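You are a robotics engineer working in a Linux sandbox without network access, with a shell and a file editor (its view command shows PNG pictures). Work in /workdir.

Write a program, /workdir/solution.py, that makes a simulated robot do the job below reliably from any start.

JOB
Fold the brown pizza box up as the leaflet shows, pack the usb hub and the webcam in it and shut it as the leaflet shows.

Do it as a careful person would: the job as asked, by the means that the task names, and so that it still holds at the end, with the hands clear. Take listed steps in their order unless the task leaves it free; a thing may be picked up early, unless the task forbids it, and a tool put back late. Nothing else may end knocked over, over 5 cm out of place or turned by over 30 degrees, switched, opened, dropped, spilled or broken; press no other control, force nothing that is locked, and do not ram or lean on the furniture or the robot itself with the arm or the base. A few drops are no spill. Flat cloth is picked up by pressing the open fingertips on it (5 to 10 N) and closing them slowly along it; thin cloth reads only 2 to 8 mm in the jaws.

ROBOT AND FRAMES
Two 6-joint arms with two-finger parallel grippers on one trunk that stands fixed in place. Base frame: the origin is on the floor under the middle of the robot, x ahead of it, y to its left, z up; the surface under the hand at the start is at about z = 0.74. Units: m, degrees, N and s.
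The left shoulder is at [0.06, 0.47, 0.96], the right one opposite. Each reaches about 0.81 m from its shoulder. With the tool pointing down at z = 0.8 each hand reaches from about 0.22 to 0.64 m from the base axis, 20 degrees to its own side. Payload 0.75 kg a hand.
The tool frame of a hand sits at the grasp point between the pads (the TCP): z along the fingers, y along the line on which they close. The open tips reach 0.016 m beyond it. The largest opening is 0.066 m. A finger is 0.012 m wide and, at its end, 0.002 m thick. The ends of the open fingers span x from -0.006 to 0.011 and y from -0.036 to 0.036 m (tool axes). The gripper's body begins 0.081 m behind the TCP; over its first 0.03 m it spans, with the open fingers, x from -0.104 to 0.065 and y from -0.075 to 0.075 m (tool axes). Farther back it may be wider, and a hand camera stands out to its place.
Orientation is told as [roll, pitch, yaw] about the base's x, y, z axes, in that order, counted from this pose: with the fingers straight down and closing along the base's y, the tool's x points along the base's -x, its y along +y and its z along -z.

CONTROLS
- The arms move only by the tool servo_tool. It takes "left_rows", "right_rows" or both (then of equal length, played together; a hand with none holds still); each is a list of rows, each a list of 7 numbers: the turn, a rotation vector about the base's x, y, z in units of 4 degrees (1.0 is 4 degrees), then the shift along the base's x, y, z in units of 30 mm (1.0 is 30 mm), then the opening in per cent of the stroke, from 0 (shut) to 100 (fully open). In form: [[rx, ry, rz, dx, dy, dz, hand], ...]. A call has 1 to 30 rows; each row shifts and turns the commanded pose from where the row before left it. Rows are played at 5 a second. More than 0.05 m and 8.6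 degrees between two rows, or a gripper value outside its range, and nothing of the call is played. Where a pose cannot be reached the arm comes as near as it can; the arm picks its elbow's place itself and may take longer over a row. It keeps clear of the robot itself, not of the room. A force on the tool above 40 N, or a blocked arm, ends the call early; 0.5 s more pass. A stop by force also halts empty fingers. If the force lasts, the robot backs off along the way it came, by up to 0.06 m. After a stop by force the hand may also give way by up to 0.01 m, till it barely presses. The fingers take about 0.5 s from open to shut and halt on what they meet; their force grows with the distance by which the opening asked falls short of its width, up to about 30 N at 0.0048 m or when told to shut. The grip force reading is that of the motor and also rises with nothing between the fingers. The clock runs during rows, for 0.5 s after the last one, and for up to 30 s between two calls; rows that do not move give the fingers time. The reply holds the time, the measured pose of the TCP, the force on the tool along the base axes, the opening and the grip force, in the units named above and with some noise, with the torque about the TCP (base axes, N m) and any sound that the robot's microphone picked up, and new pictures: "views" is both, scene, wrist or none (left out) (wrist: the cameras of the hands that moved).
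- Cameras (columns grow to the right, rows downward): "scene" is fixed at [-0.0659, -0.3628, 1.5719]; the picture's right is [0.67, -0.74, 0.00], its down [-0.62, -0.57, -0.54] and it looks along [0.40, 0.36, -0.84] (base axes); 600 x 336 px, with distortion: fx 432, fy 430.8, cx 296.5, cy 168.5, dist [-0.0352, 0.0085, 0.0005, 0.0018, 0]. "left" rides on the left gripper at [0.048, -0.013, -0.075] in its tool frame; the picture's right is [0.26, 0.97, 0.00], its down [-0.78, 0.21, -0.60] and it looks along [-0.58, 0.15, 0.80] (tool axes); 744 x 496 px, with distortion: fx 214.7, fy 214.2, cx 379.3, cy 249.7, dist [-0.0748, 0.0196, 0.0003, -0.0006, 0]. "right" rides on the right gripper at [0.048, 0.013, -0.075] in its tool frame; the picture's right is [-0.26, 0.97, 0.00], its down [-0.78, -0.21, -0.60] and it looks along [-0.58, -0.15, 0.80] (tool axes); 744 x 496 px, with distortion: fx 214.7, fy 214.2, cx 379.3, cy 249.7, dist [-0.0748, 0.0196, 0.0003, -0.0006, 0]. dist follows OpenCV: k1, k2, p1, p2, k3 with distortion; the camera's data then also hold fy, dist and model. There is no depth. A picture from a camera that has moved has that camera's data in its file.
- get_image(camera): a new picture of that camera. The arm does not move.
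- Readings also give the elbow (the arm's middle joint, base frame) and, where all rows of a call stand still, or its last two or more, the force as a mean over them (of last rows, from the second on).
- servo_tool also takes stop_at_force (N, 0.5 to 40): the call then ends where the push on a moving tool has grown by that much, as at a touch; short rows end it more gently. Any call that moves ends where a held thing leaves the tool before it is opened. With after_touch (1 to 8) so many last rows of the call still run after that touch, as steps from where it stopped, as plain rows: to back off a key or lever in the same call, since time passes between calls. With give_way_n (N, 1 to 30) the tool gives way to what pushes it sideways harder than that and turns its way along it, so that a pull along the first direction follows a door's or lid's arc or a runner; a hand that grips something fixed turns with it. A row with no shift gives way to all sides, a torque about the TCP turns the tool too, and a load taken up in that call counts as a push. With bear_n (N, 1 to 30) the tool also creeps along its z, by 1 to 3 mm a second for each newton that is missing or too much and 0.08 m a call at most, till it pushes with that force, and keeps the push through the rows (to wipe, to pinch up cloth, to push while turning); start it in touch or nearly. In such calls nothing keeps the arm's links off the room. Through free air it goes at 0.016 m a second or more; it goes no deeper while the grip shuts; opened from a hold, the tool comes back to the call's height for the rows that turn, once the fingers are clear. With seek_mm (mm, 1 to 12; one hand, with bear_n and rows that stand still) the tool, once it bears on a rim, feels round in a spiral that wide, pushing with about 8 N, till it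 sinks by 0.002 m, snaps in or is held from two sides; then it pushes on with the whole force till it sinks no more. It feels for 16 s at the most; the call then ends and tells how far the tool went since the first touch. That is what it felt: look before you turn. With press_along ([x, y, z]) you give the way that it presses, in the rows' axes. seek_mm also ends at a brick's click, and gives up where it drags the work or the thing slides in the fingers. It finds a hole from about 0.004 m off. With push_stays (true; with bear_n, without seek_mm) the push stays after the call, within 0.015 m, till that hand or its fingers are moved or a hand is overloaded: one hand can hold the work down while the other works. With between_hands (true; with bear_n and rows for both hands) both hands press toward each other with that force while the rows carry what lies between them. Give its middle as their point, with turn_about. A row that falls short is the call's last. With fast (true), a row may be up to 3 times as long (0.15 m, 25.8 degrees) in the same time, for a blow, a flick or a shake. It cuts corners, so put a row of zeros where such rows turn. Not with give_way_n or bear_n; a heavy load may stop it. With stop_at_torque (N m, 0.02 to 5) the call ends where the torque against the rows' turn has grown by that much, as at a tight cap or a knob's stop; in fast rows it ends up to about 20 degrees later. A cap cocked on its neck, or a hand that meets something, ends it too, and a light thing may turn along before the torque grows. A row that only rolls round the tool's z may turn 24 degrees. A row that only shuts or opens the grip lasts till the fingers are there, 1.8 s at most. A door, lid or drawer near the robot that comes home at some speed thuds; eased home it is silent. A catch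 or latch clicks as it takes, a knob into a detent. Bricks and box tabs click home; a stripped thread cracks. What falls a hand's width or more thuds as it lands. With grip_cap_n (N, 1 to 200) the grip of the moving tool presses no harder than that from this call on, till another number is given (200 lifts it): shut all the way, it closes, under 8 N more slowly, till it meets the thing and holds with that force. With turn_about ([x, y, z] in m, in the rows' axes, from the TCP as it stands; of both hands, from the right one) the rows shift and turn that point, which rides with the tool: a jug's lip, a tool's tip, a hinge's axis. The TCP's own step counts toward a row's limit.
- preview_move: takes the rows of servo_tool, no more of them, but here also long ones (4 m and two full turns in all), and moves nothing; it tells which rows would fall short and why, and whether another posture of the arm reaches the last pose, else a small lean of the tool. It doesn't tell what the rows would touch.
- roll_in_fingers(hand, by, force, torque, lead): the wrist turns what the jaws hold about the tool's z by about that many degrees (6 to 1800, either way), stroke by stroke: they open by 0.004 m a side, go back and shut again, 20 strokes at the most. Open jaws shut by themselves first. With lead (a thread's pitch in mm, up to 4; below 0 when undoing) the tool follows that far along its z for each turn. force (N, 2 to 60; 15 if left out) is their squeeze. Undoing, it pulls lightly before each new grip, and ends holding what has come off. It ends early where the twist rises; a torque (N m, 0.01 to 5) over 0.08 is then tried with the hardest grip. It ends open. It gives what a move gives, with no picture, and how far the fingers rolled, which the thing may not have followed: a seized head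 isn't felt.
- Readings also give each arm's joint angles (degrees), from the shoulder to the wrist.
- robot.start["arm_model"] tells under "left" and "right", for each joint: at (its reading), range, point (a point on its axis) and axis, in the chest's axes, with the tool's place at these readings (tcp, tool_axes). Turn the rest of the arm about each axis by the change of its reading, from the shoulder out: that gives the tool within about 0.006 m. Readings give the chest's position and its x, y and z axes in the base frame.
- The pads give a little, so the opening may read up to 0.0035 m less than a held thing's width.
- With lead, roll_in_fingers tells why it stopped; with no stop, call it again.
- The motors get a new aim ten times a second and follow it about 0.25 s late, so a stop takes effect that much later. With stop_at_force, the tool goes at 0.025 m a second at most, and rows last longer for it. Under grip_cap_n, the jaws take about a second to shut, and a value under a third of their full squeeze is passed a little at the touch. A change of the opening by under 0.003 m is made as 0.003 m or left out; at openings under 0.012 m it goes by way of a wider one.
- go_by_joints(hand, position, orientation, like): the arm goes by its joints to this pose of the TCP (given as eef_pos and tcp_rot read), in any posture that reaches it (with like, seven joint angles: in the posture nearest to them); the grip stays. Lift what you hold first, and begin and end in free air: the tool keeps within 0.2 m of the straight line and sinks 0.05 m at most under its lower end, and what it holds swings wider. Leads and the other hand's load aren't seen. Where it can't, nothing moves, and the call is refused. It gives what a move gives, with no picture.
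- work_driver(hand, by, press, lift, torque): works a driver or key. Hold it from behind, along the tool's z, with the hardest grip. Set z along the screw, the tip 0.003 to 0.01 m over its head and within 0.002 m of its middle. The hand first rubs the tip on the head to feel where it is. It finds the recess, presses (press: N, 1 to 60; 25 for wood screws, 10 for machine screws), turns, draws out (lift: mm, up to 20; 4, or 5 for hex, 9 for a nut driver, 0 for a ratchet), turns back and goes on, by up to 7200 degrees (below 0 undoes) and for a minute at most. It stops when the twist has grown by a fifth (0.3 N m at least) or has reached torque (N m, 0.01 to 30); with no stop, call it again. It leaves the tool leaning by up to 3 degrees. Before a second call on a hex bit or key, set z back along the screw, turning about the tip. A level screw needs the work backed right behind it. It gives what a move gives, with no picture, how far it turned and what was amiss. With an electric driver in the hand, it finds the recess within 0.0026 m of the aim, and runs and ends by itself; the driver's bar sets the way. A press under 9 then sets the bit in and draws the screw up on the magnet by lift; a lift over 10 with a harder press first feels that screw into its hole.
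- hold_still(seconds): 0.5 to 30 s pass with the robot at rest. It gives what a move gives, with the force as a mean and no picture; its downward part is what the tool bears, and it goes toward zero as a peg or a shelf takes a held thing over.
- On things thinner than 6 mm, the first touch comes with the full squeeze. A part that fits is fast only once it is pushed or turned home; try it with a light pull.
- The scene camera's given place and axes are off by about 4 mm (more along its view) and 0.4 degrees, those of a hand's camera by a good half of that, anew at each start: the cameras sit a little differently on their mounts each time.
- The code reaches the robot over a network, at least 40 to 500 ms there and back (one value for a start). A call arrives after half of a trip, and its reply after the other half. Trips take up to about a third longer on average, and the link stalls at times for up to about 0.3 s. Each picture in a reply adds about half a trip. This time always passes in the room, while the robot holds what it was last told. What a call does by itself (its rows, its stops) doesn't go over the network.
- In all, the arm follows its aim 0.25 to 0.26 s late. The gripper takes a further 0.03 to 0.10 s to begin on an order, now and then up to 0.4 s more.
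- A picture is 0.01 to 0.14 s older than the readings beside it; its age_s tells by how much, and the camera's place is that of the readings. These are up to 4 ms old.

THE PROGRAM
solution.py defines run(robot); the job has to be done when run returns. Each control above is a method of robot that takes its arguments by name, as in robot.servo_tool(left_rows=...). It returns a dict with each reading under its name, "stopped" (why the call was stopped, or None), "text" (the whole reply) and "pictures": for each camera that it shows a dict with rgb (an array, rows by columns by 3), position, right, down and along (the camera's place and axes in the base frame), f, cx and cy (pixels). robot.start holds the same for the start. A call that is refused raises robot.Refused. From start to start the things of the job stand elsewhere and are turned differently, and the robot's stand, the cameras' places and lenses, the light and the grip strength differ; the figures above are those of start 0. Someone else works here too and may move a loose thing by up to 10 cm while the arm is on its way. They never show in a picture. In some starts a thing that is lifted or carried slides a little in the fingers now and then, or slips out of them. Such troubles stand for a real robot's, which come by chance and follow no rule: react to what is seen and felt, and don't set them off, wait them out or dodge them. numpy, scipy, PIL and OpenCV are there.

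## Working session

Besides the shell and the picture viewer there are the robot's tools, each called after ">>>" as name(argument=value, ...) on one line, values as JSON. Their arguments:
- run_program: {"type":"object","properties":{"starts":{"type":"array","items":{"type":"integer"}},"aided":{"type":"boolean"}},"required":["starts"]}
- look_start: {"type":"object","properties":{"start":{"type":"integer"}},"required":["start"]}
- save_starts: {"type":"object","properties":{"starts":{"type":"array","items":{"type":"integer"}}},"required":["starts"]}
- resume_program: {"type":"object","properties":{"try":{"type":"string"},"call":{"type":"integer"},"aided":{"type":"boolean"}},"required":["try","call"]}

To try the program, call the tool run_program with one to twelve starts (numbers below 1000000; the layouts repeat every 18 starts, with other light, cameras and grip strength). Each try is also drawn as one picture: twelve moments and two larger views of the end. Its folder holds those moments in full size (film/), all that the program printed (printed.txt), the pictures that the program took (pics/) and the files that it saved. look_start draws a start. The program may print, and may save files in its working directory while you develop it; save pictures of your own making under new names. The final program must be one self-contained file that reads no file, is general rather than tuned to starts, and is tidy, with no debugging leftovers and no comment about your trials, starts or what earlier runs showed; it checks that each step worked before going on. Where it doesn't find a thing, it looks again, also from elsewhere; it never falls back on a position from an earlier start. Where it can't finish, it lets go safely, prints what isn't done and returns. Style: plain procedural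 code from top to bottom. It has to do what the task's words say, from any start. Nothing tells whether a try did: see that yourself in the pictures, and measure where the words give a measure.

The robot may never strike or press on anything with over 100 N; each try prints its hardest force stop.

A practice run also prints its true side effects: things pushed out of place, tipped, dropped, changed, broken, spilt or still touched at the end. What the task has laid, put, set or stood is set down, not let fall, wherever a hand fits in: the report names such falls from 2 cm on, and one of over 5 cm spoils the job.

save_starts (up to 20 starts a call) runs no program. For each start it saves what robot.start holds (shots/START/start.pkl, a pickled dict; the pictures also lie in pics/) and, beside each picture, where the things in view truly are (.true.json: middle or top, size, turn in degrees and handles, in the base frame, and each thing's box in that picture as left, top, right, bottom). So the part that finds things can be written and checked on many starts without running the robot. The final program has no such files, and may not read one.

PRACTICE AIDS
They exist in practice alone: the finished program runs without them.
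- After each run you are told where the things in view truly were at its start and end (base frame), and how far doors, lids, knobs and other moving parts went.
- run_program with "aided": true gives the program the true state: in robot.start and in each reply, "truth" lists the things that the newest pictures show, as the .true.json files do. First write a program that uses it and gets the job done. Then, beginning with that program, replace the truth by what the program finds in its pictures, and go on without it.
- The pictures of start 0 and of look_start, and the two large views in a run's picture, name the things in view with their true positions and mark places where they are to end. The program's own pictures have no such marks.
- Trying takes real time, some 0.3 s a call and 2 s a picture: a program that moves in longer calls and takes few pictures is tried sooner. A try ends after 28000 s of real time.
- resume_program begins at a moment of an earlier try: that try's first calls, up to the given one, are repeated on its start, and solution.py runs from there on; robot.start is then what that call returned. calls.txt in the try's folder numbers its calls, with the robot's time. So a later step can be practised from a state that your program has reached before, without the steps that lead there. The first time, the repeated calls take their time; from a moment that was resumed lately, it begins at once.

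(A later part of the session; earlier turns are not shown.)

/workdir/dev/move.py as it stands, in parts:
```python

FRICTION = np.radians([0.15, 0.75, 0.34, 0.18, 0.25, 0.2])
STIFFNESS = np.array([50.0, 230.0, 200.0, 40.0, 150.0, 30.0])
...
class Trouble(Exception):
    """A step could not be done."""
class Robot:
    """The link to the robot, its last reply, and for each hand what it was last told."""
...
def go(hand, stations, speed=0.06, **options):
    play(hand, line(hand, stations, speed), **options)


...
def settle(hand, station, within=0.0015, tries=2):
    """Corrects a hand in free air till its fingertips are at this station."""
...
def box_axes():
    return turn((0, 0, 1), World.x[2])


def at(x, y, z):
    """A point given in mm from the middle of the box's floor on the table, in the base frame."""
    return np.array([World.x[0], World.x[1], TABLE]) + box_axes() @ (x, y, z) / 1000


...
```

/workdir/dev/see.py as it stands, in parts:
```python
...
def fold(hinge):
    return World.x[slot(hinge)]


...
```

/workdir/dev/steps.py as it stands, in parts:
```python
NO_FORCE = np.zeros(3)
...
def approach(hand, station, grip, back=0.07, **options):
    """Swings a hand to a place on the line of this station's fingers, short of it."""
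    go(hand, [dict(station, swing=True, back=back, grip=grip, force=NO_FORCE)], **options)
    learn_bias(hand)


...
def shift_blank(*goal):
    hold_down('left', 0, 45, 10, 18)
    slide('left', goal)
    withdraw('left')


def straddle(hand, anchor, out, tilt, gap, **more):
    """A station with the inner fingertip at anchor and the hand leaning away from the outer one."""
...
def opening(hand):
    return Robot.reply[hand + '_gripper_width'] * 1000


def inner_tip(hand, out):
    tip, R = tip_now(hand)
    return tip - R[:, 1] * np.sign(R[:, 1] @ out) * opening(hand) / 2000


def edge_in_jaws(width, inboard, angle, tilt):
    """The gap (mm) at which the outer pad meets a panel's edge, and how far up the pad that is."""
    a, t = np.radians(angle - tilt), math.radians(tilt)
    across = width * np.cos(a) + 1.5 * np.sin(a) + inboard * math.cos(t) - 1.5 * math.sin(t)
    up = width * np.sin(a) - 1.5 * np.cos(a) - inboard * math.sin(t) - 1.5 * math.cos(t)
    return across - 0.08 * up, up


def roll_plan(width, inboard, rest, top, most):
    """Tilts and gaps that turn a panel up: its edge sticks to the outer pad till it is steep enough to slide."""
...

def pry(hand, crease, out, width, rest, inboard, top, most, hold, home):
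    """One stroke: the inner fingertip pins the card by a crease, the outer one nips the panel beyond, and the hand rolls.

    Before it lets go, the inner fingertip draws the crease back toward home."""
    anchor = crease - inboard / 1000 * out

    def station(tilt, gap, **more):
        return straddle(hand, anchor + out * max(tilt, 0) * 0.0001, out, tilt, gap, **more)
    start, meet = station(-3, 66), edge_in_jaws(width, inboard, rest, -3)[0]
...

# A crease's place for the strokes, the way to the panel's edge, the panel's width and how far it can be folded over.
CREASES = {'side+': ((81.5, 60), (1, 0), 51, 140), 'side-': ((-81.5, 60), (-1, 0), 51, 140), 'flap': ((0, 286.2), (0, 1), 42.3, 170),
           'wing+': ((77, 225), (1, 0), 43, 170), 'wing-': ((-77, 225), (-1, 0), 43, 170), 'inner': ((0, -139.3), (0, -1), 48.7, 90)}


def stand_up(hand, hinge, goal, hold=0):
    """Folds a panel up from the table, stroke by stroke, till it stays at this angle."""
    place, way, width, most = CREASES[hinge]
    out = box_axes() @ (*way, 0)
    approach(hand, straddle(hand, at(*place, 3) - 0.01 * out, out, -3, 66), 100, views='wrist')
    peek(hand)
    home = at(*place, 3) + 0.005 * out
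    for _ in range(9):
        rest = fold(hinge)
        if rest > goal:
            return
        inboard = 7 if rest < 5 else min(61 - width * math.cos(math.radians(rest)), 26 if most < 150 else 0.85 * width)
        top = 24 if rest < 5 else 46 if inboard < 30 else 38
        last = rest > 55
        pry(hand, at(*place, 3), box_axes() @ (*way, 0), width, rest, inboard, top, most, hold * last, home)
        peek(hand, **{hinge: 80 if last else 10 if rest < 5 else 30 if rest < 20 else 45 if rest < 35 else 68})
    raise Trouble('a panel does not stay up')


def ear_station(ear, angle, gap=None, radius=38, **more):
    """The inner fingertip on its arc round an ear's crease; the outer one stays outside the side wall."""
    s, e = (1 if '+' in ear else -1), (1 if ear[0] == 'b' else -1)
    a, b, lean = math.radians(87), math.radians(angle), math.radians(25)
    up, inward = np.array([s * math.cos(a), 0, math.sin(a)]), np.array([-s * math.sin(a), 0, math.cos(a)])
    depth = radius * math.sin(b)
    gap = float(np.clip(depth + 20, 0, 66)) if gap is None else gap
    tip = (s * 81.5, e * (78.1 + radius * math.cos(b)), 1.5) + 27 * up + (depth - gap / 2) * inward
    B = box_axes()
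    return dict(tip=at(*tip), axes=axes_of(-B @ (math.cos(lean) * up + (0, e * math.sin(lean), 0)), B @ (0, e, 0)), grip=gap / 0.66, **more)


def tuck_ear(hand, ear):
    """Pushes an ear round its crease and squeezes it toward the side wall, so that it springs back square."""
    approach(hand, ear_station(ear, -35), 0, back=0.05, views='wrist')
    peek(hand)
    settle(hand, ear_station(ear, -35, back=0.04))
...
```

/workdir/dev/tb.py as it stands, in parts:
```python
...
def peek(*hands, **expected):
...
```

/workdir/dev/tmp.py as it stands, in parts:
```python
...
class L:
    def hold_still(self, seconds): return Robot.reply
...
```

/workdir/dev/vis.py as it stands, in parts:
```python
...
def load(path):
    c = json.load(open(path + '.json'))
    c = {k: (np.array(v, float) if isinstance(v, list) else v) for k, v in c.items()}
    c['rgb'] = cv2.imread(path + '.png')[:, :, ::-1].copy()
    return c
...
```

```bash
cd /workdir/dev; cat tb.py dbg.py t9.py rd.py dry.py tmp.py
```

```text
def begin(robot):
    Dbg.start = robot.start
    connect(Counted(robot))
    for c in ('scene', 'left', 'right'):
        learn_white(c, robot.start['pictures'][c])
    for h in HANDS:
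        seat_camera(prepare(h, robot.start), robot.start[h + '_gripper_width'])
    find_blank([prepare('scene', robot.start)])
    look('scene', reaches=(8, 5, 3, 3))
    for h in HANDS:
        look(h, reaches=(36, 30, 24, 16, 10, 6, 4, 3, 3))

def peek(*hands, **expected):
    loosen(BOX, (0.002, 0.002, 1))
    for h in hands:
        if h not in Robot.reply.get('pictures', {}):
            Robot.reply = dict(Robot.reply, pictures=dict(Robot.reply.get('pictures', {}), **Robot.link.get_image(camera=h)['pictures']))
    t = Dbg.truth
    for k in HINGES:
        if k in t: doubt(slot(k), 1, t[k])
    if 'box' in t and (np.hypot(*(World.x[:2] - t['box'][:2])) > 0.006 or abs(World.x[2] - t['box'][3]) > 2):
        doubt(BOX, (0.002, 0.002, 1), (*t['box'][:2], t['box'][3]))
    look(*hands)
    checkpoint(str(Dbg.n), quiet=True)

def run(robot):
    try:
        if BLOB:
            rest(robot, **restore(robot, BLOB))
        else:
            main(robot)
    except Trouble as e:
        print('TROUBLE', e)
    except Exception:
        import traceback; print(traceback.format_exc())
    dump()

def told(out):
    tip, R = tip_now('left'); o = R[:, 1] * np.sign(R[:, 1] @ out)
    print('     inner', fmt(in_box(inner_tip('left', out))), 'tilt %.1f' % math.degrees(math.asin(o[2])), 'gf', Robot.reply['left_gripper_force'])

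import pickle
LOG = []


def overlay(view, scale=1.5, gain=1.4):
    im = cv2.resize(np.clip(view['rgb'][:, :, ::-1] * gain, 0, 255).astype(np.uint8), None, fx=scale, fy=scale, interpolation=cv2.INTER_CUBIC)
    panel, point, uv, normal, offset, sure = match_edges(true_camera(view), frames_now(), 3)
    for p, o, s in zip(uv, offset, sure):
        col = (0, 255, 0) if s > 0.1 and abs(o) < 1.5 else (0, 0, 255)
        cv2.circle(im, tuple(np.round(((p + 0.5) * scale - 0.5) * 4).astype(int)), 4, col, -1, shift=2)
    return im


def in_box(p):
    return box_axes().T @ (p - at(0, 0, 0)) * 1000


class Dbg:
    calls = 0
    looks = 0
    quiet = False


def fmt(a, d=1):
    return '(' + ' '.join('%.*f' % (d, v) for v in a) + ')'


def true_folds(reply):
    out = {}
    names = {'front wall': 'front', 'wall top': 'top', 'inner wall': 'inner', 'back wall': 'back', 'lid': 'lid', 'lid flap': 'flap',
             'right side': 'side+', 'left side': 'side-', 'right front ear': 'fear+', 'left front ear': 'fear-',
             'right back ear': 'bear+', 'left back ear': 'bear-', 'right lid wing': 'wing+', 'left lid wing': 'wing-'}
    t = reply.get('truth') or []
    for thing in (t['things'] if isinstance(t, dict) else t):
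        n = thing['name'][16:]
        if thing['name'].startswith('brown pizza box') and n in names:
            out[names[n]] = thing['now']
        if thing['name'] == 'brown pizza box':
            out['box'] = (*thing['centre'], thing['yaw'], thing['tilt'])
    return out


def trace(paths, call):
    r = Robot.reply
    Dbg.calls += 1
    entry = dict(kind='move', call=Dbg.n, reply={k: v for k, v in r.items() if k != 'pictures'}, x=World.x.copy(), hands={})
    for h in paths:
        entry['hands'][h] = dict(aim=Robot.aim[h], command=Robot.command[h], way=Robot.way[h], bias=Robot.bias[h], force=paths[h][-1][1], q=read_joints(h, r))
        if not Dbg.quiet:
            extra = [l for l in r['text'].split('\n') if not l.startswith(('left', 'right', 'chest', 'clock', 'truth', 'pictures'))]
            print('#%d %.0fs %s %s miss %s w %.0f %s' % (Dbg.n, r['clock'], h[0], fmt(in_box(tip_now(h)[0]), 0), fmt(in_box(tip_now(h)[0]) - in_box(aimed_tip(h)[0]), 0),
                  r[h + '_gripper_width'] * 1000, ' '.join(l for l in extra if not l.startswith('stops so far'))[:200]))
    LOG.append(entry)


def shown(views, result):
    Dbg.looks += 1
    for v in views:
        cv2.imwrite('v%03d_%s.jpg' % (Dbg.looks, v['name']), overlay(v))
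    LOG.append(dict(kind='look', call=Dbg.n, n=Dbg.looks, x=World.x.copy(), cov=World.cov.copy(), truth=Dbg.truth,
                    views=[{k: w for k, w in v.items() if k not in ('balanced', 'tint', 'light')} for v in views]))
    t = Dbg.truth
    print('  #%d look %d %s %d/%d' % (Dbg.n, Dbg.looks, ''.join(v['name'][0] for v in views), *result), 'box', fmt(World.x[:3] * (1000, 1000, 1), 0),
          'T', fmt(np.array(t['box']) * (1000, 1000, 1000, 1, 1), 0) if 'box' in t and (np.hypot(*(World.x[:2] - t['box'][:2])) > 0.005 or t['box'][4] > 1) else '',
          ' '.join('%s %.0f%s' % (h, t.get(h, fold(h)), '' if abs(t.get(h, 999) - fold(h)) < 3 else '?' if h not in t else '(est %.0f)' % fold(h)) for h in HINGES if abs(fold(h)) > 1.5 or abs(t.get(h, 0)) > 1.5))


def dump(**more):
    pickle.dump(dict(first={k: Dbg.start[k] for k in ('arm_model', 'chest position', 'chest axes')}, start={}, log=LOG, white=World.white, **more), open('log.pkl', 'wb'))


class Counted:
    """Counts the calls as calls.txt does, and keeps the newest truth."""
    def __init__(self, robot, n=0):
        self.robot, self.start, self.Refused = robot, robot.start, robot.Refused
        Dbg.n, Dbg.truth = n, true_folds(robot.start)

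    def __getattr__(self, name):
        def call(**kw):
            r = getattr(self.robot, name)(**kw)
            Dbg.n += 1
            if r.get('pictures'):
                Dbg.truth = true_folds(r)
            return r
        return call


def checkpoint(name, quiet=False, **more):
    state = dict(n=Dbg.n, looks=Dbg.looks, world={k: v for k, v in vars(World).items() if not k.startswith('__')},
                 robot={k: v for k, v in vars(Robot).items() if not k.startswith('__') and k not in ('link', 'reply', 'arms')},
                 reply={k: v for k, v in Robot.reply.items() if k != 'pictures'},
                 start={k: Dbg.start[k] for k in ('arm_model', 'chest position', 'chest axes')}, more=more)
    pickle.dump(state, open('cp_%s.pkl' % name, 'wb'))
    if not quiet: print('== checkpoint %s at call %d' % (name, Dbg.n))


def restore(robot, blob):
    import base64
    state = pickle.loads(base64.b64decode(blob))
    for k, v in state['world'].items():
        setattr(World, k, v)
    for k, v in state['robot'].items():
        setattr(Robot, k, v)
    Dbg.start, Dbg.looks = state['start'], state['looks']
    Robot.arms = {h: Arm(state['start'], h) for h in HANDS}
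    Robot.link = Counted(robot, state['n'])
    Robot.reply = dict(state['reply'], **{k: v for k, v in robot.start.items() if k != 'pictures'})
    return state['more']

def step(name):
    if name == 'far':
        stand_up('left', 'side+', 76, 25)
    if name == 'near':
        shift_blank(0.377, 0.095, 1)
        stand_up('left', 'side-', 76, 25)
    if name == 'hold':
        hold_down('left', -25, 45, 35)
        slide('left', (0.355, 0.095, -3))
    if name == 'ears':
        tuck_ear('right', 'fear+'); tuck_ear('right', 'fear-')
    if name == 'lift':
        stand_up('right', 'inner', 6)
    if name == 'raise':
        raise_front()
    if name == 'roll':
        roll_front()
    checkpoint(name)

def rest(robot):
    Dbg.quiet = True
    for name in STEPS.split():
        step(name)
STEPS = 'near hold ears'
"""rd.py run [first] : the moves of a run, in the box's frame."""
from lib import *
import sys
d = pickle.load(open(glob.glob('/workdir/runs/%s_*/log.pkl' % sys.argv[1])[0], 'rb'))
st = d['start'] if 'arm_model' in d['start'] else pickle.load(open('/workdir/shots/12/start.pkl', 'rb'))
Robot.arms = {h: Arm(d.get('first', st), h) for h in HANDS}
lo, hi = (int(sys.argv[2]) if len(sys.argv) > 2 else 0), (int(sys.argv[3]) if len(sys.argv) > 3 else 999)
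for k, e in enumerate(d['log']):
    k = e.get('call', k)
    if not lo <= k <= hi: continue
    World.x = e['x']
    if e['kind'] == 'look':
        print('   look', e['n'], fmt(World.x[:3] * (1000, 1000, 1), 0), {k: round(v) for k, v in e['truth'].items() if k != 'box' and abs(v) > 2}); continue
    r = e['reply']
    for h, s in e['hands'].items():
        p, R, _ = true_tool(h, s['q']); p2, R2, _ = true_tool(h, s['aim']); z = box_axes().T @ R[:, 2]
        print(k, '%.0fs' % r['clock'], h[0], fmt(in_box(p + R @ TIP), 0), 'miss', fmt((p + R @ TIP - p2 - R2 @ TIP) @ box_axes() * 1000, 0), 'lean', fmt(np.degrees(np.arctan2(-z[:2], -z[2])), 0),
              'w %.0f gf %.0f' % (r[h + '_gripper_width'] * 1000, r[h + '_gripper_force']), 'F', fmt(r[h + '_contact_force'], 0), 'cmd', fmt(s['force'], 0), 'STOP' if r['stopped'] else '')
"""Kinematic dry run: reach and clearances."""
from lib import *
from scipy.spatial import cKDTree
import sys
def box_pts(x0,x1,y0,y1,z0,z1,step=8):
    g=np.stack(np.meshgrid(*[np.linspace(a,b,max(2,int((b-a)/step)+2)) for a,b in((x0,x1),(y0,y1),(z0,z1))],indexing='ij'),-1)
    m=np.ones(g.shape[:3],bool); m[1:-1,1:-1,1:-1]=False; return g[m]
BODY=np.vstack([box_pts(-20,20,-72,72,-97,-77),box_pts(-40,10,-17,17,-132,-97),box_pts(-118,-40,-22,22,-136,-95),box_pts(40,65,-26,26,-91,-69),box_pts(-25,25,-25,25,-225,-132)])
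def finger_pts(w):
    out=[]
    for z in np.r_[16:-53:-3]:
        d=16-z; x0,x1=-0.8-0.36*d,9+(0.21*d if d<35 else 7.3+0.38*(d-35)); y0,y1=0.08*d,1+0.42*d if d<60 else 26
        out+= [(x,y,z) for x in np.linspace(x0,x1,4) for y in (y0,y1)]
    out=np.vstack([out,box_pts(-20,20,0,24,-77,-55)]); out[:,1]+=w/2
    return np.vstack([out,out*(1,-1,1)])
def cloud(hand,q,grip):
    p,R,_=true_tool(hand,q); pts=Robot.arms[hand].forward(q)[3]
    f=p+finger_pts(grip*0.66)/1000@R.T; b=p+BODY/1000@R.T
    arm=np.vstack([pts[2]+(pts[4]-pts[2])*t+0.028*np.r_[np.eye(3),-np.eye(3)] for t in np.linspace(0,1,14)])
    return f,b,arm
GRID=[np.array([(x,y,0) for x in np.arange(-135,135,4) for y in np.arange(-192,330,4)])/1000][0]; GL=label_at(GRID[:,:2])
def box_cloud():
    Rs,ps=frames_now(); k=GL>=0
    return np.einsum('nij,nj->ni',Rs[GL[k]],GRID[k])+ps[GL[k]],GL[k]
class Dry:
    worst={}; verbose=False; q={}; leaf=0.505; trail=[]
def note(key,val,extra=''):
    if val<Dry.worst.get(key,(9,))[0]: Dry.worst[key]=(val,extra)
def play(hand,path,views=None,**opt):
    paths={hand:path}
    n=max(len(p) for p in paths.values()); bc,bl=box_cloud(); tree=cKDTree(bc)
    for i in range(n):
        for h,p in paths.items():
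            q,force,grip=p[min(i,len(p)-1)]; Robot.aim[h],Robot.force[h],Robot.grip[h]=q,force,grip
        C={h:cloud(h,Robot.aim[h],Robot.grip[h]) for h in HANDS}
        AL,AR=np.vstack(C['left']),np.vstack(C['right']); dd,ii=cKDTree(AL).query(AR); note('hands',dd.min(),'at'+fmt(in_box(AR[dd.argmin()]),0)+' '+list(paths)[0][0]+fmt(in_box(aimed_tip(list(paths)[0])[0]),0))
        for h in paths:
            f,b,a=C[h]; al=np.vstack(C[h]); q=Robot.aim[h]; tp=fmt(in_box(aimed_tip(h)[0]),0)
            note('table',np.vstack([b,a])[:,2].min()-TABLE,h[0]+tp)
            note('platform',np.maximum(al[:,0]-0.177,al[:,2]-0.835).min(),h[0]+tp)
            k=(al[:,2]<1.02)&(al[:,1]>-0.22)&(al[:,1]<0.48)
            if k.any(): note('leaflet',((Dry.leaf+(al[k,2]-TABLE)*0.727-al[k,0])*0.81).min(),h[0]+tp)
            dd,ii=tree.query(np.vstack([b,a])); note('body-box',dd.min(),h[0]+tp+NAMES[bl[ii[dd.argmin()]]])
            note('bend',q[4]*180/math.pi/1000,h[0]+tp); note('elbow',q[2]*180/math.pi/1000,h[0]+tp)
            note('limit',np.minimum(q-Robot.arms[h].limits[:,0],Robot.arms[h].limits[:,1]-q).min()*180/math.pi/1000,h[0]+tp+fmt(np.degrees(q),0))
            if Dry.verbose and i==n-1: print('   ',h,tp,fmt(np.degrees(q),0))
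    Dry.trail.append({h:(Robot.aim[h],Robot.grip[h]) for h in HANDS}|{'x':World.x.copy()})
    for h in HANDS: Robot.reply[h+'_gripper_width']=Robot.grip[h]*0.00066
    Robot.reply['clock']=Robot.reply.get('clock',0)+n*0.2+0.7; Dbg.n+=1+n//30
def read_joints(hand,reply): return Robot.aim.get(hand,np.radians(reply[hand+'_joint angles'])[JOINTS])
def checkpoint(name,**more):
    print('%-8s'%name,' '.join('%s %.0f%s'%(k,v*1000,' ['+e+']' if v<{'bend':0.015,'elbow':0.02,'limit':0.005}.get(k,0.012) else '') for k,(v,e) in Dry.worst.items()),'calls',Dbg.n); Dry.worst={}
def peek(*a,**folds):
    for k,v in folds.items(): World.x[slot(k)]=v
def look(*a,**k): return []
def dry_start(s=12,box=None):
    Robot.aim.clear(); d=offline(s); Robot.reply=dict(d); Dbg.n=0; Dry.worst={}; Dry.trail=[]; Dbg.dry=True
    b=truth(s)['brown pizza box']; World.x[:3]=box if box is not None else (*b['centre'][:2],b['yaw'])
def draw(states,name='/workdir/my/a.png',k=1100):
    rows=[]
    for st in states:
        World.x=st['x']; bc,bl=box_cloud(); C={h:np.vstack(cloud(h,*st[h])) for h in HANDS}; row=[]
        for ax,ay,oy in(((0,-1,0),(1,0,0),0.5),((0,-1,0),(0,0,1),0.88),((1,0,0),(0,0,1),0.88)):
            im=np.full((400,560,3),255,np.uint8)
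            for P,col in((bc,(60,120,190)),(C['left'],(200,0,0)),(C['right'],(0,130,0))):
                Q=(P-at(0,40,0))@box_axes(); u=(280+Q@ax*k).astype(int); v=(400*oy-Q@ay*k).astype(int); ok=(u>0)&(u<559)&(v>0)&(v<399); im[v[ok],u[ok]]=col; im[v[ok]+1,u[ok]]=col
            cv2.rectangle(im,(0,0),(559,399),(0,0,0)); row.append(im)
        rows.append(np.hstack(row))
    cv2.imwrite(name,np.vstack(rows))
import lib
for _k in ('play','read_joints','checkpoint','peek','look'): setattr(lib,_k,globals()[_k])
def use(*files):
    for f in files: exec(compile(open('/workdir/dev/'+f).read(),f,'exec'),lib.__dict__)
    for _k in ('play','read_joints','checkpoint','peek','look'): setattr(lib,_k,globals()[_k])
lib.tip_now=lib.aimed_tip; lib.told=lambda *a:None; lib.begin=lambda r:None
from dry import *
use('steps.py','t9.py')
class L:
    def hold_still(self, seconds): return Robot.reply
for box in ((0.343,0.118,-6),):
    dry_start(12,box); Robot.link=L(); lib.park('right'); Dry.worst={}
    try: lib.rest(None)
    except Trouble as e: print('TROUBLE',e); import traceback; print(traceback.format_exc()[-700:])
```

```bash
cd /workdir; ls my | head -80; ls runs; cat dev/lib.py dev/tile.py dev/crop.py; python3 -c "
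import json;d=json.load(open('shots/12/pics/000_scene.true.json')) if __import__('os').path.exists('shots/12/pics/000_scene.true.json') else None
import glob;print(glob.glob('shots/12/*'),glob.glob('shots/12/pics/*'))
print(json.dumps(d)[:5000])"
```

```text
a.png
cal12.pkl
cams.pkl
leaf.png
rect.npy
scenes0.png
scenes1.png
002_start1
003_start16
004_start12
005_start12
006_start9
007_start12
008_start12
009_start12
010_start12
011_start12
012_start12
013_start12
014_start12
015_start12
016_start12
017_start12
018_start12
019_start12
020_start12
021_start12
022_start12
023_start12
024_start12
025_start12
026_start12
027_start12
028_start12
import os
_d = os.path.dirname(os.path.abspath(__file__))
for _f in ('model.py', 'arm.py', 'see.py', 'move.py', 'dbg.py'):
    exec(compile(open(os.path.join(_d, _f)).read(), _f, 'exec'))
import json, glob, pickle, time
from vis import load
np.set_printoptions(suppress=True, linewidth=200)
def truth(s):
    seen = {}
    for f in glob.glob(f'/workdir/shots/{s}/pics/*.true.json'):
        for t in json.load(open(f))['things']: seen[t['name']] = t
    return seen
class Fake:
    def __init__(self, start): self.start = start
def offline(s):
    d = pickle.load(open(f'/workdir/shots/{s}/start.pkl', 'rb')); connect(Fake(d))
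    World.x = np.zeros(len(SPREAD)); World.cov = np.diag(SPREAD ** 2)
    for c in ('scene', 'left', 'right'): learn_white(c, d['pictures'][c])
    return d
import sys, cv2, numpy as np
# tile.py cols width files...
cols, w = int(sys.argv[1]), int(sys.argv[2]); ims = []
for f in sys.argv[3:]:
    im = cv2.imread(f)
    if im is None: continue
    if not f.endswith('.jpg'): im = np.clip(im * 1.5, 0, 255).astype(np.uint8)
    if 'left' in f or 'right' in f: im = cv2.rotate(im, cv2.ROTATE_180)
    im = cv2.resize(im, (w, int(w * im.shape[0] / im.shape[1])), interpolation=cv2.INTER_AREA if w < im.shape[1] else cv2.INTER_CUBIC)
    cv2.putText(im, f.split('/')[-1][:-4], (5, 18), 0, 0.6, (0, 255, 255), 2); ims.append(im)
h = max(i.shape[0] for i in ims); ims = [np.pad(i, ((0, h - i.shape[0]), (0, 0), (0, 0))) for i in ims]
ims += [ims[0] * 0] * (-len(ims) % cols)
cv2.imwrite('/workdir/my/a.png', np.vstack([np.hstack(ims[i:i + cols]) for i in range(0, len(ims), cols)]))
import sys, cv2, numpy as np
# crop.py cols x0 y0 x1 y1 scale gain files...
cols=int(sys.argv[1]); x0,y0,x1,y1=map(int,sys.argv[2:6]); s=float(sys.argv[6]); g=float(sys.argv[7]); ims=[]
for f in sys.argv[8:]:
    im=cv2.imread(f)
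    if 'left' in f or 'right' in f: im=cv2.rotate(im,cv2.ROTATE_180)
    im=(255*np.clip(im[y0:y1,x0:x1]/255*g,0,1)**0.7).astype(np.uint8)
    im=cv2.resize(im,None,fx=s,fy=s,interpolation=cv2.INTER_CUBIC); cv2.putText(im,f.split('/')[-1][:-4],(5,18),0,0.6,(0,255,255),2); ims.append(im)
ims+=[ims[0]*0]*(-len(ims)%cols)
cv2.imwrite('/workdir/my/a.png',np.vstack([np.hstack(ims[i:i+cols]) for i in range(0,len(ims),cols)]))
['shots/12/start.pkl', 'shots/12/pics'] ['shots/12/pics/000_scene.png', 'shots/12/pics/000_left.json', 'shots/12/pics/000_left.png', 'shots/12/pics/000_scene.json', 'shots/12/pics/000_scene.true.json', 'shots/12/pics/000_right.true.json', 'shots/12/pics/000_right.png', 'shots/12/pics/000_left.true.json', 'shots/12/pics/000_right.json']
{"time_s": 0.0, "things": [{"name": "brown pizza box", "centre": [0.358, 0.087, 0.741], "size": [0.163, 0.163, 0.003], "yaw": -5.0, "tilt": 0, "foot_top_z": [0.74, 0.743], "box": [212, 148, 287, 224]}, {"name": "usb hub", "centre": [0.35, -0.286, 0.748], "size": [0.09, 0.034, 0.017], "yaw": -26.0, "tilt": 0, "foot_top_z": [0.74, 0.757], "box": [385, 126, 403, 164]}, {"name": "brown pizza box inside", "top": [0.358, 0.088, 0.743], "size": [0.136, 0.126], "yaw": -5.0}, {"name": "webcam", "centre": [0.286, -0.18, 0.749], "size": [0.074, 0.03, 0.019], "yaw": -42.0, "tilt": 0, "foot_top_z": [0.74, 0.759], "box": [351, 165, 373, 197]}, {"name": "brown pizza box front wall", "centre": [0.349, -0.02, 0.741], "moves": "turns", "axis": [-1.0, 0.09, 0.0], "pivot": [0.351, 0.005, 0.741], "now": -0.0, "shut_open": [90.0, 0.0], "box": [276, 142, 308, 210]}, {"name": "brown pizza box left side", "centre": [0.251, 0.096, 0.741], "moves": "turns", "axis": [0.09, 1.0, 0.0], "pivot": [0.277, 0.094, 0.741], "now": -0.0, "shut_open": [90.0, 0.0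], "box": [220, 210, 290, 245]}, {"name": "brown pizza box wall top", "centre": [0.346, -0.049, 0.741], "moves": "turns", "axis": [-1.0, 0.09, 0.0], "pivot": [0.347, -0.045, 0.741], "now": -0.0, "shut_open": [90.0, 0.0], "box": [295, 144, 311, 205]}, {"name": "brown pizza box right side", "centre": [0.465, 0.077, 0.741], "moves": "turns", "axis": [-0.09, -1.0, 0.0], "pivot": [0.439, 0.08, 0.741], "now": -0.0, "shut_open": [90.0, 0.0]}, {"name": "brown pizza box left front ear", "centre": [0.242, -0.011, 0.741], "handles": [[0.25, -0.034, 0.741]], "moves": "turns", "axis": [-1.0, 0.09, 0.0], "pivot": [0.244, 0.018, 0.741], "now": -0.0, "shut_open": [90.0, 0.0], "box": [286, 207, 314, 231]}, {"name": "brown pizza box inner wall", "centre": [0.344, -0.077, 0.741], "handles": [[0.342, -0.094, 0.741]], "moves": "turns", "axis": [-1.0, 0.09, 0.0], "pivot": [0.346, -0.052, 0.741], "now": -0.0, "shut_open": [90.0, 0.0], "box": [297, 140, 331, 204]}, {"name": "brown pizza box back wall", "centre": [0.368, 0.194, 0.741], "moves": "turns", "axis": [1.0, -0.09, 0.0], "pivot": [0.365, 0.168, 0.741], "now": -0.0, "shut_open": [90.0, 0.0], "box": [192, 172, 219, 228]}, {"name": "brown pizza box right front ear", "centre": [0.455, -0.03, 0.741], "handles": [[0.449, -0.052, 0.741]], "moves": "turns", "axis": [-1.0, 0.09, 0.0], "pivot": [0.459, -0.001, 0.741], "now": -0.0, "shut_open": [90.0, 0.0], "box": [278, 127, 297, 144]}, {"name": "brown pizza box left back ear", "centre": [0.261, 0.202, 0.741], "handles": [[0.273, 0.223, 0.741]], "moves": "turns", "axis": [1.0, -0.09, 0.0], "pivot": [0.258, 0.174, 0.741], "now": 0.0, "shut_open": [90.0, 0.0], "box": [196, 225, 224, 247]}, {"name": "brown pizza box right back ear", "centre": [0.474, 0.184, 0.741], "handles": [[0.472, 0.206, 0.741]],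 "moves": "turns", "axis": [1.0, -0.09, 0.0], "pivot": [0.472, 0.155, 0.741], "now": 0.0, "shut_open": [90.0, 0.0]}, {"name": "hard disk", "centre": [0.405, -0.398, 0.789], "size": [0.01, 0.1, 0.07], "yaw": -90.0, "tilt": 0, "foot_top_z": [0.754, 0.824], "box": [423, 96, 447, 130]}, {"name": "leaflet", "centre": [0.625, 0.015, 0.873], "size": [0.42, 0.193, 0.265], "yaw": -89.0, "tilt": 0, "foot_top_z": [0.74, 1.005], "box": [127, -3, 336, 137]}]}
```

View /workdir/start0/pics/000_scene.png

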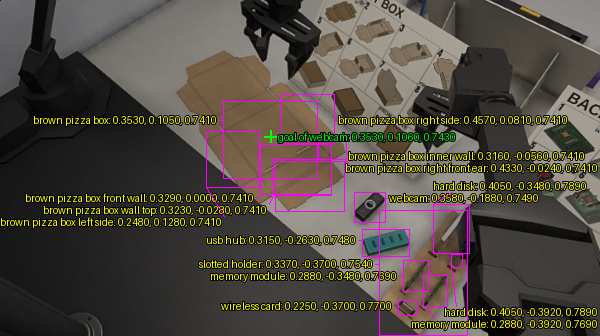

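View /workdir/my/leaf.png

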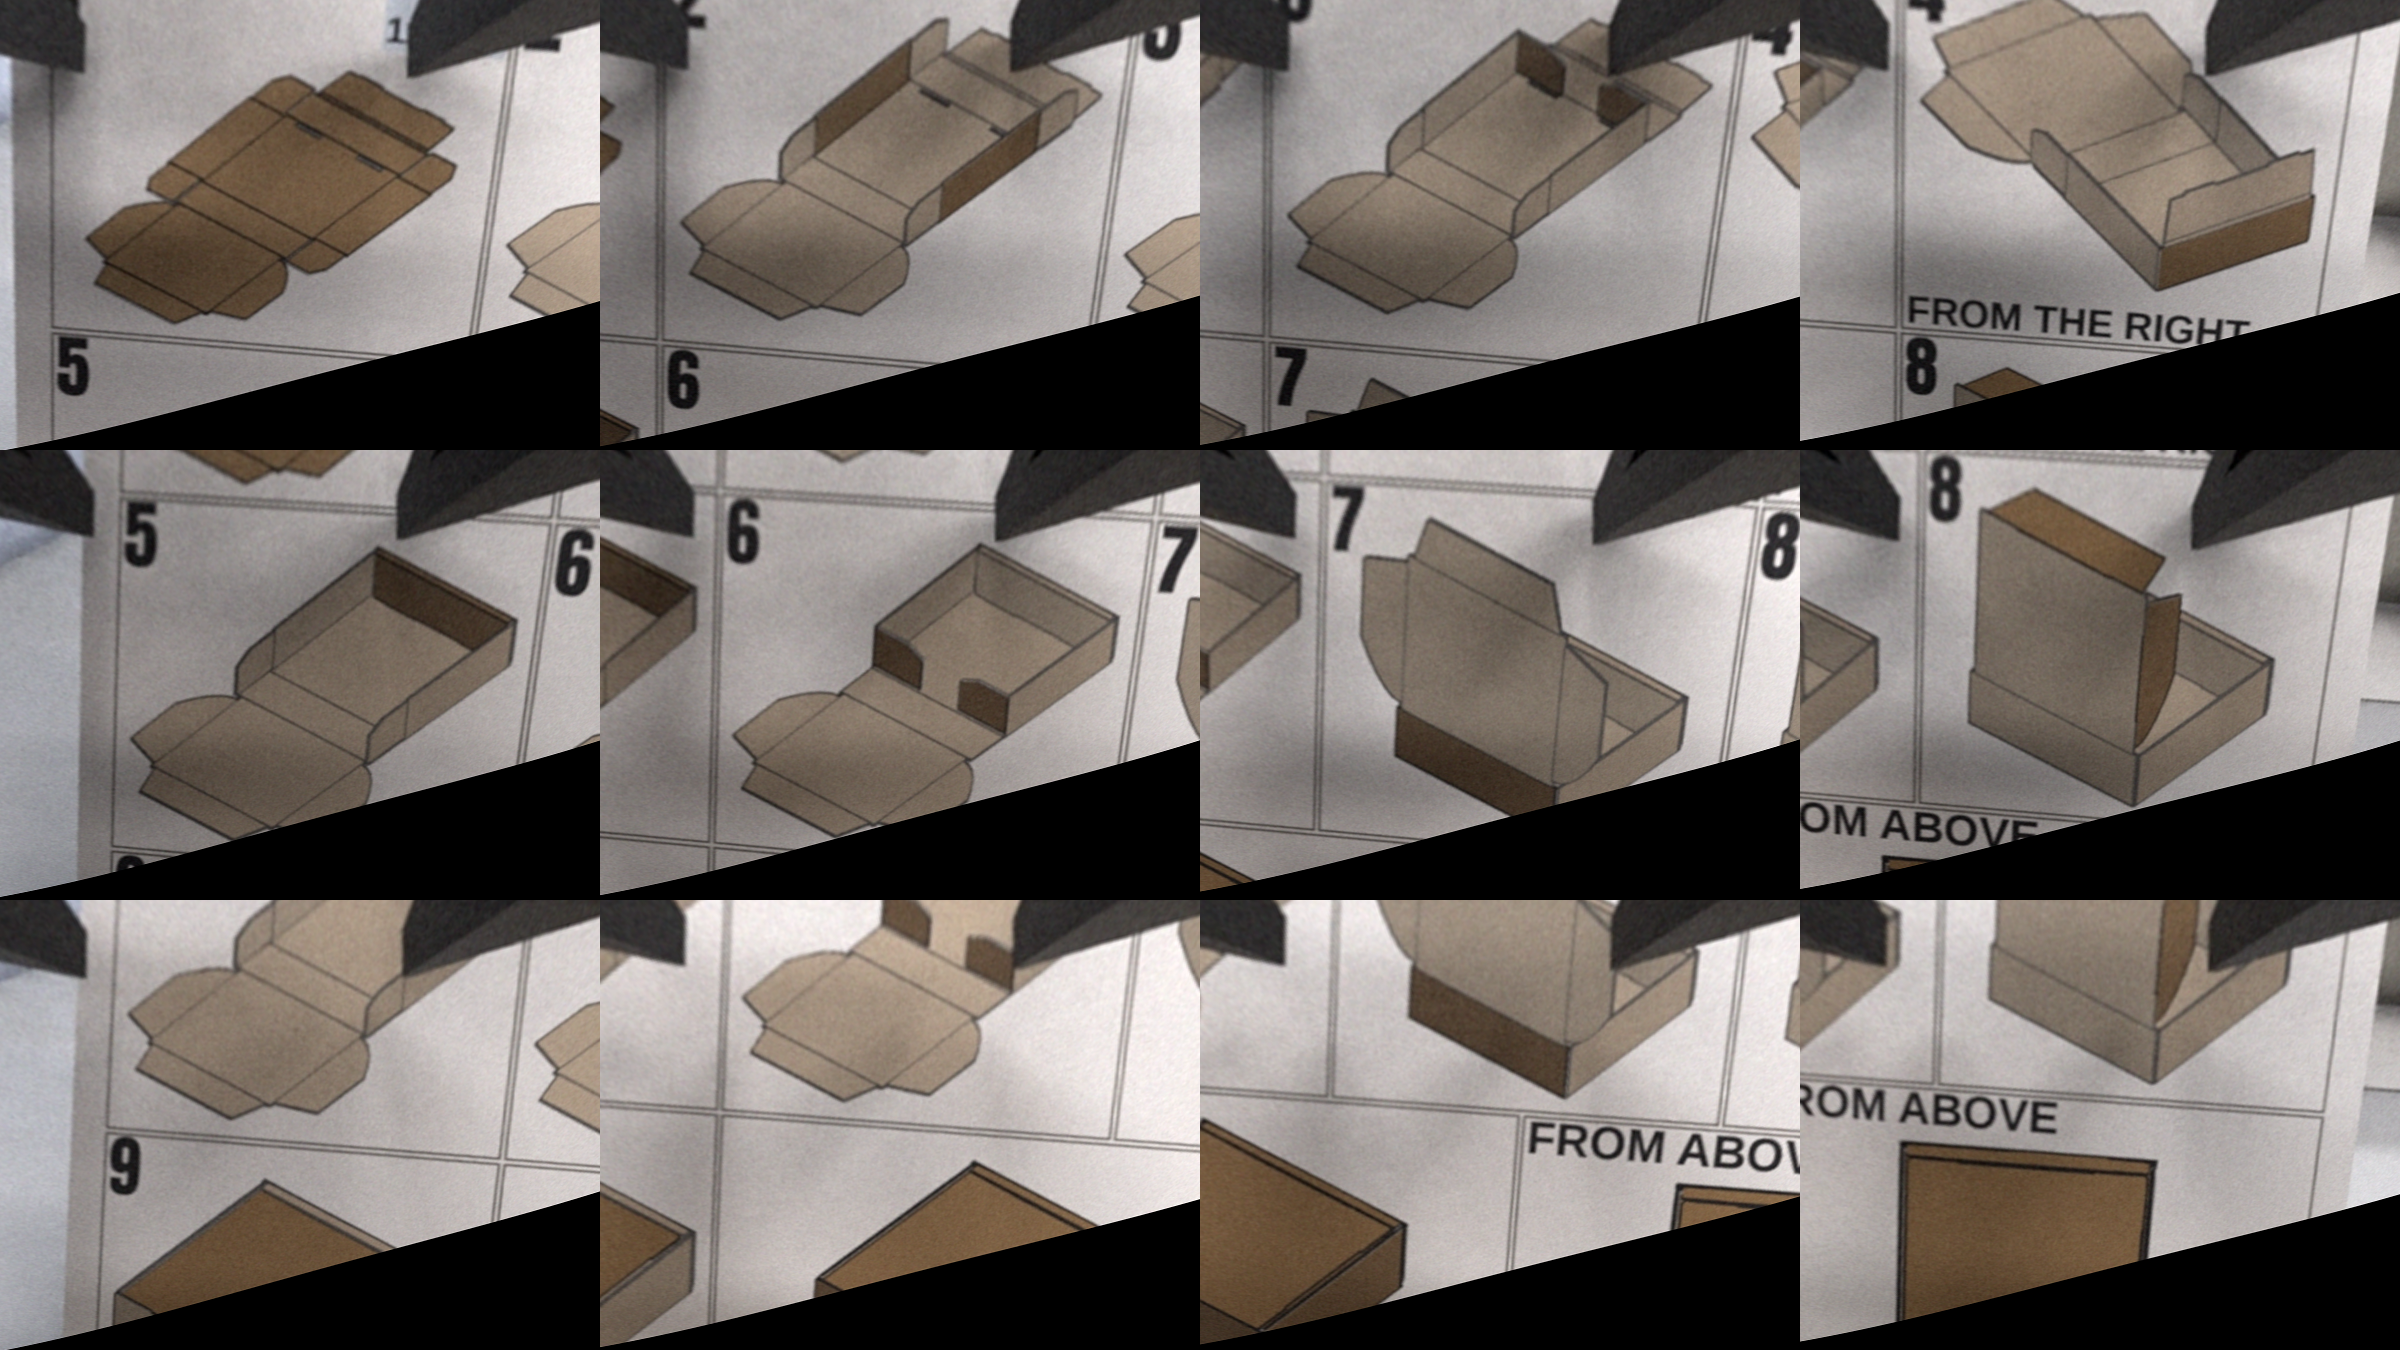

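```bash
cd /workdir/dev; python3 - <<'E'
s=open('steps.py').read()
a=s.index('def pry('); b=s.index('def ear_station')
new='''# A crease's place for the strokes, the way to the panel's edge, the panel's width and how far it can be folded over.
CREASES = {'side+': ((81.5, 60), (1, 0), 51, 140), 'side-': ((-81.5, 60), (-1, 0), 51, 140), 'flap': ((0, 286.2), (0, 1), 42.3, 170),
           'wing+': ((77, 225), (1, 0), 43, 170), 'wing-': ((-77, 225), (-1, 0), 43, 170), 'inner': ((0, -139.3), (0, -1), 48.7, 90)}


def pry(hand, hinge, inboard, top, hold, home):
    """One stroke: the inner fingertip pins the card by a crease, the outer one nips the panel beyond, and the hand rolls.

    Before it lets go, the inner fingertip draws the crease back toward home."""
    place, way, width, most = CREASES[hinge]
    crease, out, rest = at(*place, 3), box_axes() @ (*way, 0), fold(hinge)
    anchor = crease - inboard / 1000 * out

    def station(tilt, gap, **more):
        return straddle(hand, anchor + out * max(tilt, 0) * 0.0001, out, tilt, gap, **more)
    stations = [station(-3, 66, back=0.012 + width / 1000 * math.sin(math.radians(rest)), speed=0.1)]
    if rest < 5:
        go(hand, stations)
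        settle(hand, stations.pop())
    for _ in range(3):
        go(hand, stations + [station(-3, 66, back=0.008, speed=0.08), station(-3, 66, speed=0.04), dict(force=(0, 0, -18), rows=3)])
        landed = (crease - inner_tip(hand, out)) @ out * 1000
        print('     landed %.1f of %.1f' % (landed, inboard))
        if abs(landed - inboard) < 4.5:
            break
        anchor = anchor + 0.0008 * (landed - inboard) * out
        stations = [dict(force=NO_FORCE, rows=2), dict(back=0.008)]
    meet = edge_in_jaws(width, landed, rest, -3)[0]
    stations = [station(-3, gap, grip=(gap - 1) / 0.66) for gap in np.arange(meet, 63.5, 6)[::-1]]
    grip = meet - 4
    if rest < 15:
        if stations:
            go(hand, stations, grip_cap_n=200)
        go(hand, [dict(grip=(meet - 8) / 0.66), dict(rows=2)], grip_cap_n=8)
        stations, grip = [], opening(hand) - 1.5
        print('     meet %.1f opening %.1f' % (meet, opening(hand)))
        landed += min(0, opening(hand) + 2.5 - meet)
    else:
        stations.append(dict(grip=grip / 0.66))
    if rest < 5:
        go(hand, [station(tilt, opening(hand)) for tilt in np.linspace(0, top, 7)] + [dict(rows=2)], 0.12)
    else:
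        plan = roll_plan(width, landed, rest, top, most)
        for tilt, gap in plan + plan[-1:]:
            stations.append(station(tilt, gap, grip=grip / 0.66))
            grip = gap - 4.5 if gap - 4.5 < grip - 3 else grip
        go(hand, stations + [dict(rows=2)], 0.15, grip_cap_n=200)
    if hold:
        Robot.reply = Robot.link.hold_still(seconds=hold)
    gaps = np.linspace(opening(hand), 66, 2 + int((66 - opening(hand)) / 8))
    stations = [station(top, gap, grip=last / 0.66, force=(0, 0, -12)) for gap, last in zip([*gaps[1:], 66], gaps)]
    stations += [station(tilt, 66) for tilt in np.linspace(top, 0, 5)[1:]]
    draw = (home - crease) * (1, 1, 0)
    if np.linalg.norm(draw) > 0.004:
        stations.append(dict(shift=draw, force=4 * draw / np.linalg.norm(draw) + (0, 0, -12), speed=0.06))
    go(hand, stations + [dict(force=NO_FORCE, rows=2), dict(back=0.012), dict(back=0.058, speed=0.1)], 0.16, grip_cap_n=200, views='wrist')


def stand_up(hand, hinge, goal, hold=0):
    """Folds a panel up from the table, stroke by stroke, till it stays at this angle."""
    place, way, width, most = CREASES[hinge]
    out = box_axes() @ (*way, 0)
    approach(hand, straddle(hand, at(*place, 3) - 0.01 * out, out, -3, 66), 100, views='wrist')
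    peek(hand)
    home = at(*place, 3) + 0.006 * out
    for _ in range(9):
        rest = fold(hinge)
        if rest > goal:
            return
        inboard = 8.5 if rest < 5 else min(60 - width * math.cos(math.radians(rest)), 26 if most < 150 else 0.85 * width)
        top = 24 if rest < 5 else 46 if inboard < 30 else 38
        last = rest > 55
        pry(hand, hinge, inboard, top, hold * last, home)
        peek(hand, **{hinge: 80 if last else 10 if rest < 5 else 30 if rest < 20 else 45 if rest < 35 else 68})
    raise Trouble('a panel does not stay up')


'''
open('steps.py','w').write(s[:a]+new+s[b:])
s=open('move.py').read().replace('[0.15, 0.75, 0.34, 0.18, 0.25, 0.2]','[0.15, 0.95, 0.32, 0.18, 0.28, 0.18]'); open('move.py','w').write(s)
s=open('t9.py').read().replace('shift_blank(0.377, 0.095, 1)','shift_blank(0.387, 0.095, 3)').replace("'near hold ears'","'near'"); open('t9.py','w').write(s)
E
python3 tmp.py | grep -v landed | grep -v meet; CP=runs/025_start12/cp_27.pkl ./build.sh dbg.py tb.py steps.py t9.py
```

```text
near     hands 116 table 21 platform 22 leaflet 65 body-box 20 bend 35 elbow 64 limit 15 calls 26
resume at call 27
```

>>> resume_program(try="025_start12", call=27, aided=true)

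```text
start 12: the program ran to its end; ended at 141 s after 10 calls; force stops 1, the hardest at 45 N; side effects: none; picture: runs/029_start12/film.png
truly, at the start (base frame, m): brown pizza box middle [0.358, 0.087, 0.741], turned -5.0 degrees; usb hub middle [0.35, -0.286, 0.748], turned -26.0 degrees; brown pizza box inside top [0.358, 0.088, 0.743], turned -5.0 degrees; webcam middle [0.286, -0.18, 0.749], turned -42.0 degrees; brown pizza box front wall middle [0.349, -0.02, 0.741], turned to -0.0 degrees (shut 90.0, open 0.0); brown pizza box left side middle [0.251, 0.096, 0.741], turned to -0.0 degrees (shut 90.0, open 0.0); brown pizza box wall top middle [0.346, -0.049, 0.741], turned to -0.0 degrees (shut 90.0, open 0.0); brown pizza box right side middle [0.465, 0.077, 0.741], turned to -0.0 degrees (shut 90.0, open 0.0); brown pizza box left front ear middle [0.242, -0.011, 0.741], turned to -0.0 degrees (shut 90.0, open 0.0); brown pizza box inner wall middle [0.344, -0.077, 0.741], turned to -0.0 degrees (shut 90.0, open 0.0); brown pizza box back wall middle [0.368, 0.194, 0.741], turned to -0.0 degrees (shut 90.0, open 0.0); brown pizza box right front ear middle [0.455, -0.03, 0.741], turned to -0.0 degrees (shut 90.0, open 0.0); brown pizza box left back ear middle [0.261, 0.202, 0.741], turned to 0.0 degrees (shut 90.0, open 0.0); brown pizza box right back ear middle [0.474, 0.184, 0.741], turned to 0.0 degrees (shut 90.0, open 0.0); hard disk middle [0.405, -0.398, 0.789], turned -90.0 degrees; leaflet middle [0.625, 0.015, 0.873], turned -89.0 degrees
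truly, at the end (base frame, m): brown pizza box middle [0.382, 0.092, 0.741], turned 2.0 degrees; usb hub middle [0.35, -0.286, 0.748], turned -26.0 degrees; brown pizza box inside top [0.382, 0.093, 0.743], turned 2.0 degrees; webcam middle [0.286, -0.18, 0.749], turned -42.0 degrees; brown pizza box left back ear middle [0.27, 0.194, 0.742], turned to 0.3 degrees (shut 90.0, open 0.0); brown pizza box left side middle [0.275, 0.087, 0.742], turned to 0.5 degrees (shut 90.0, open 0.0); brown pizza box back wall middle [0.377, 0.199, 0.741], turned to 0.0 degrees (shut 90.0, open 0.0); brown pizza box left lid wing middle [0.276, 0.3, 0.742], turned to 0.2 degrees (shut 90.0, open 0.0); brown pizza box left front ear middle [0.279, -0.02, 0.742], turned to 0.3 degrees (shut 90.0, open 0.0); brown pizza box lid middle [0.373, 0.301, 0.742], turned to -0.0 degrees (shut 90.0, open 0.0); brown pizza box right back ear middle [0.461, 0.202, 0.767], turned to 0.7 degrees (shut 90.0, open 0.0); brown pizza box front wall middle [0.386, -0.016, 0.742], turned to 0.5 degrees (shut 90.0, open 0.0); brown pizza box right side middle [0.466, 0.095, 0.767], turned to 83.1 degrees (shut 90.0, open 0.0); brown pizza box wall top middle [0.387, -0.044, 0.742], turned to -0.3 degrees (shut 90.0, open 0.0); brown pizza box inner wall middle [0.389, -0.073, 0.742], turned to -0.2 degrees (shut 90.0, open 0.0); brown pizza box right front ear middle [0.47, -0.012, 0.767], turned to 0.5 degrees (shut 90.0, open 0.0)
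truly, parts that move: brown pizza box front wall turns from 90 (shut) to 0 (open) degrees: -0 at the start, -0 to 0.9 on the way, 0.5 at the end; brown pizza box left side turns from 90 (shut) to 0 (open) degrees: -0 at the start, -0 to 0.5 on the way, 0.5 at the end; brown pizza box wall top turns from 90 (shut) to 0 (open) degrees: -0 at the start, -0.3 to -0 on the way, -0.3 at the end; brown pizza box right side turns from 90 (shut) to 0 (open) degrees: -0 at the start, -0 to 83.3 on the way, 83.1 at the end; brown pizza box left front ear turns from 90 (shut) to 0 (open) degrees: -0 at the start, -0 to 0.3 on the way, 0.3 at the end; brown pizza box inner wall turns from 90 (shut) to 0 (open) degrees: -0 at the start, -0.2 to -0 on the way, -0.2 at the end; brown pizza box back wall turns from 90 (shut) to 0 (open) degrees: -0 at the start, -0 to 0.2 on the way, 0 at the end; brown pizza box right front ear turns from 90 (shut) to 0 (open) degrees: -0 at the start, -0 to 0.5 on the way, 0.5 at the end
  #28 look 15 l 151/509 box (361 97 3) T  side+ 83
  #30 look 16 l 111/464 box (383 93 2) T  side+ 83
  #32 look 17 l 198/555 box (383 92 2) T  side+ 83
     landed 9.7 of 8.5
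TROUBLE a move was cut short: stopped in row 1 (left hand): the force on the tool passed its limit at 45 N (the readings are from after the stop); the commanded pose is now the measured one
```

```bash
cd /workdir/dev; python3 rd.py 029 28 40; tail -12 ../runs/029_start12/calls.txt | cut -c1-600
```

```text
28 127s l (2 56 79) miss (2 -2 6) lean (-1 11) w 53 gf 0 F (8 -6 -3) cmd (0 0 0) 
   look 15 (361 97 3) {'side+': 83}
29 130s l (-3 48 4) miss (-3 3 -1) lean (0 10) w 52 gf 0 F (-5 6 34) cmd (0 0 -18) 
30 132s l (17 44 4) miss (-9 2 -1) lean (1 9) w 52 gf 0 F (-10 5 32) cmd (0 0 -18) 
   look 16 (383 93 2) {'side+': 83}
31 134s l (2 64 81) miss (-2 3 -2) lean (0 9) w 53 gf 0 F (1 -1 -5) cmd (0 0 0) 
32 135s l (-107 55 75) miss (1 -5 4) lean (-3 2) w 66 gf 0 F (4 -8 -3) cmd (0 0 0) 
   look 17 (383 92 2) {'side+': 83}
33 137s l (-110 66 9) miss (-3 6 -4) lean (-2 -1) w 66 gf 0 F (-3 4 2) cmd (0 0 0) 
34 138s l (-106 58 18) miss (0 -2 5) lean (-3 1) w 66 gf 0 F (1 -1 -4) cmd (0 0 0) 
35 139s l (-109 61 11) miss (-2 1 -2) lean (-3 -0) w 66 gf 0 F (-4 5 2) cmd (0 0 0) 
36 140s l (-105 60 2) miss (1 0 0) lean (-3 -0) w 66 gf 0 F (-1 0 32) cmd (0 0 -18) 
37 141s l (-107 61 2) miss (-4 1 0) lean (-3 -0) w 60 gf 0 F (-1 3 1) cmd (0 0 -18) STOP
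26 119.7 s hold_still
27 125.3 s servo_tool
28 127.0 s servo_tool
29 129.8 s servo_tool
30 131.8 s servo_tool
31 134.0 s servo_tool
32 135.4 s servo_tool
33 137.1 s servo_tool
34 138.0 s servo_tool
35 138.7 s servo_tool
36 140.5 s servo_tool
37 141.3 s servo_tool
```

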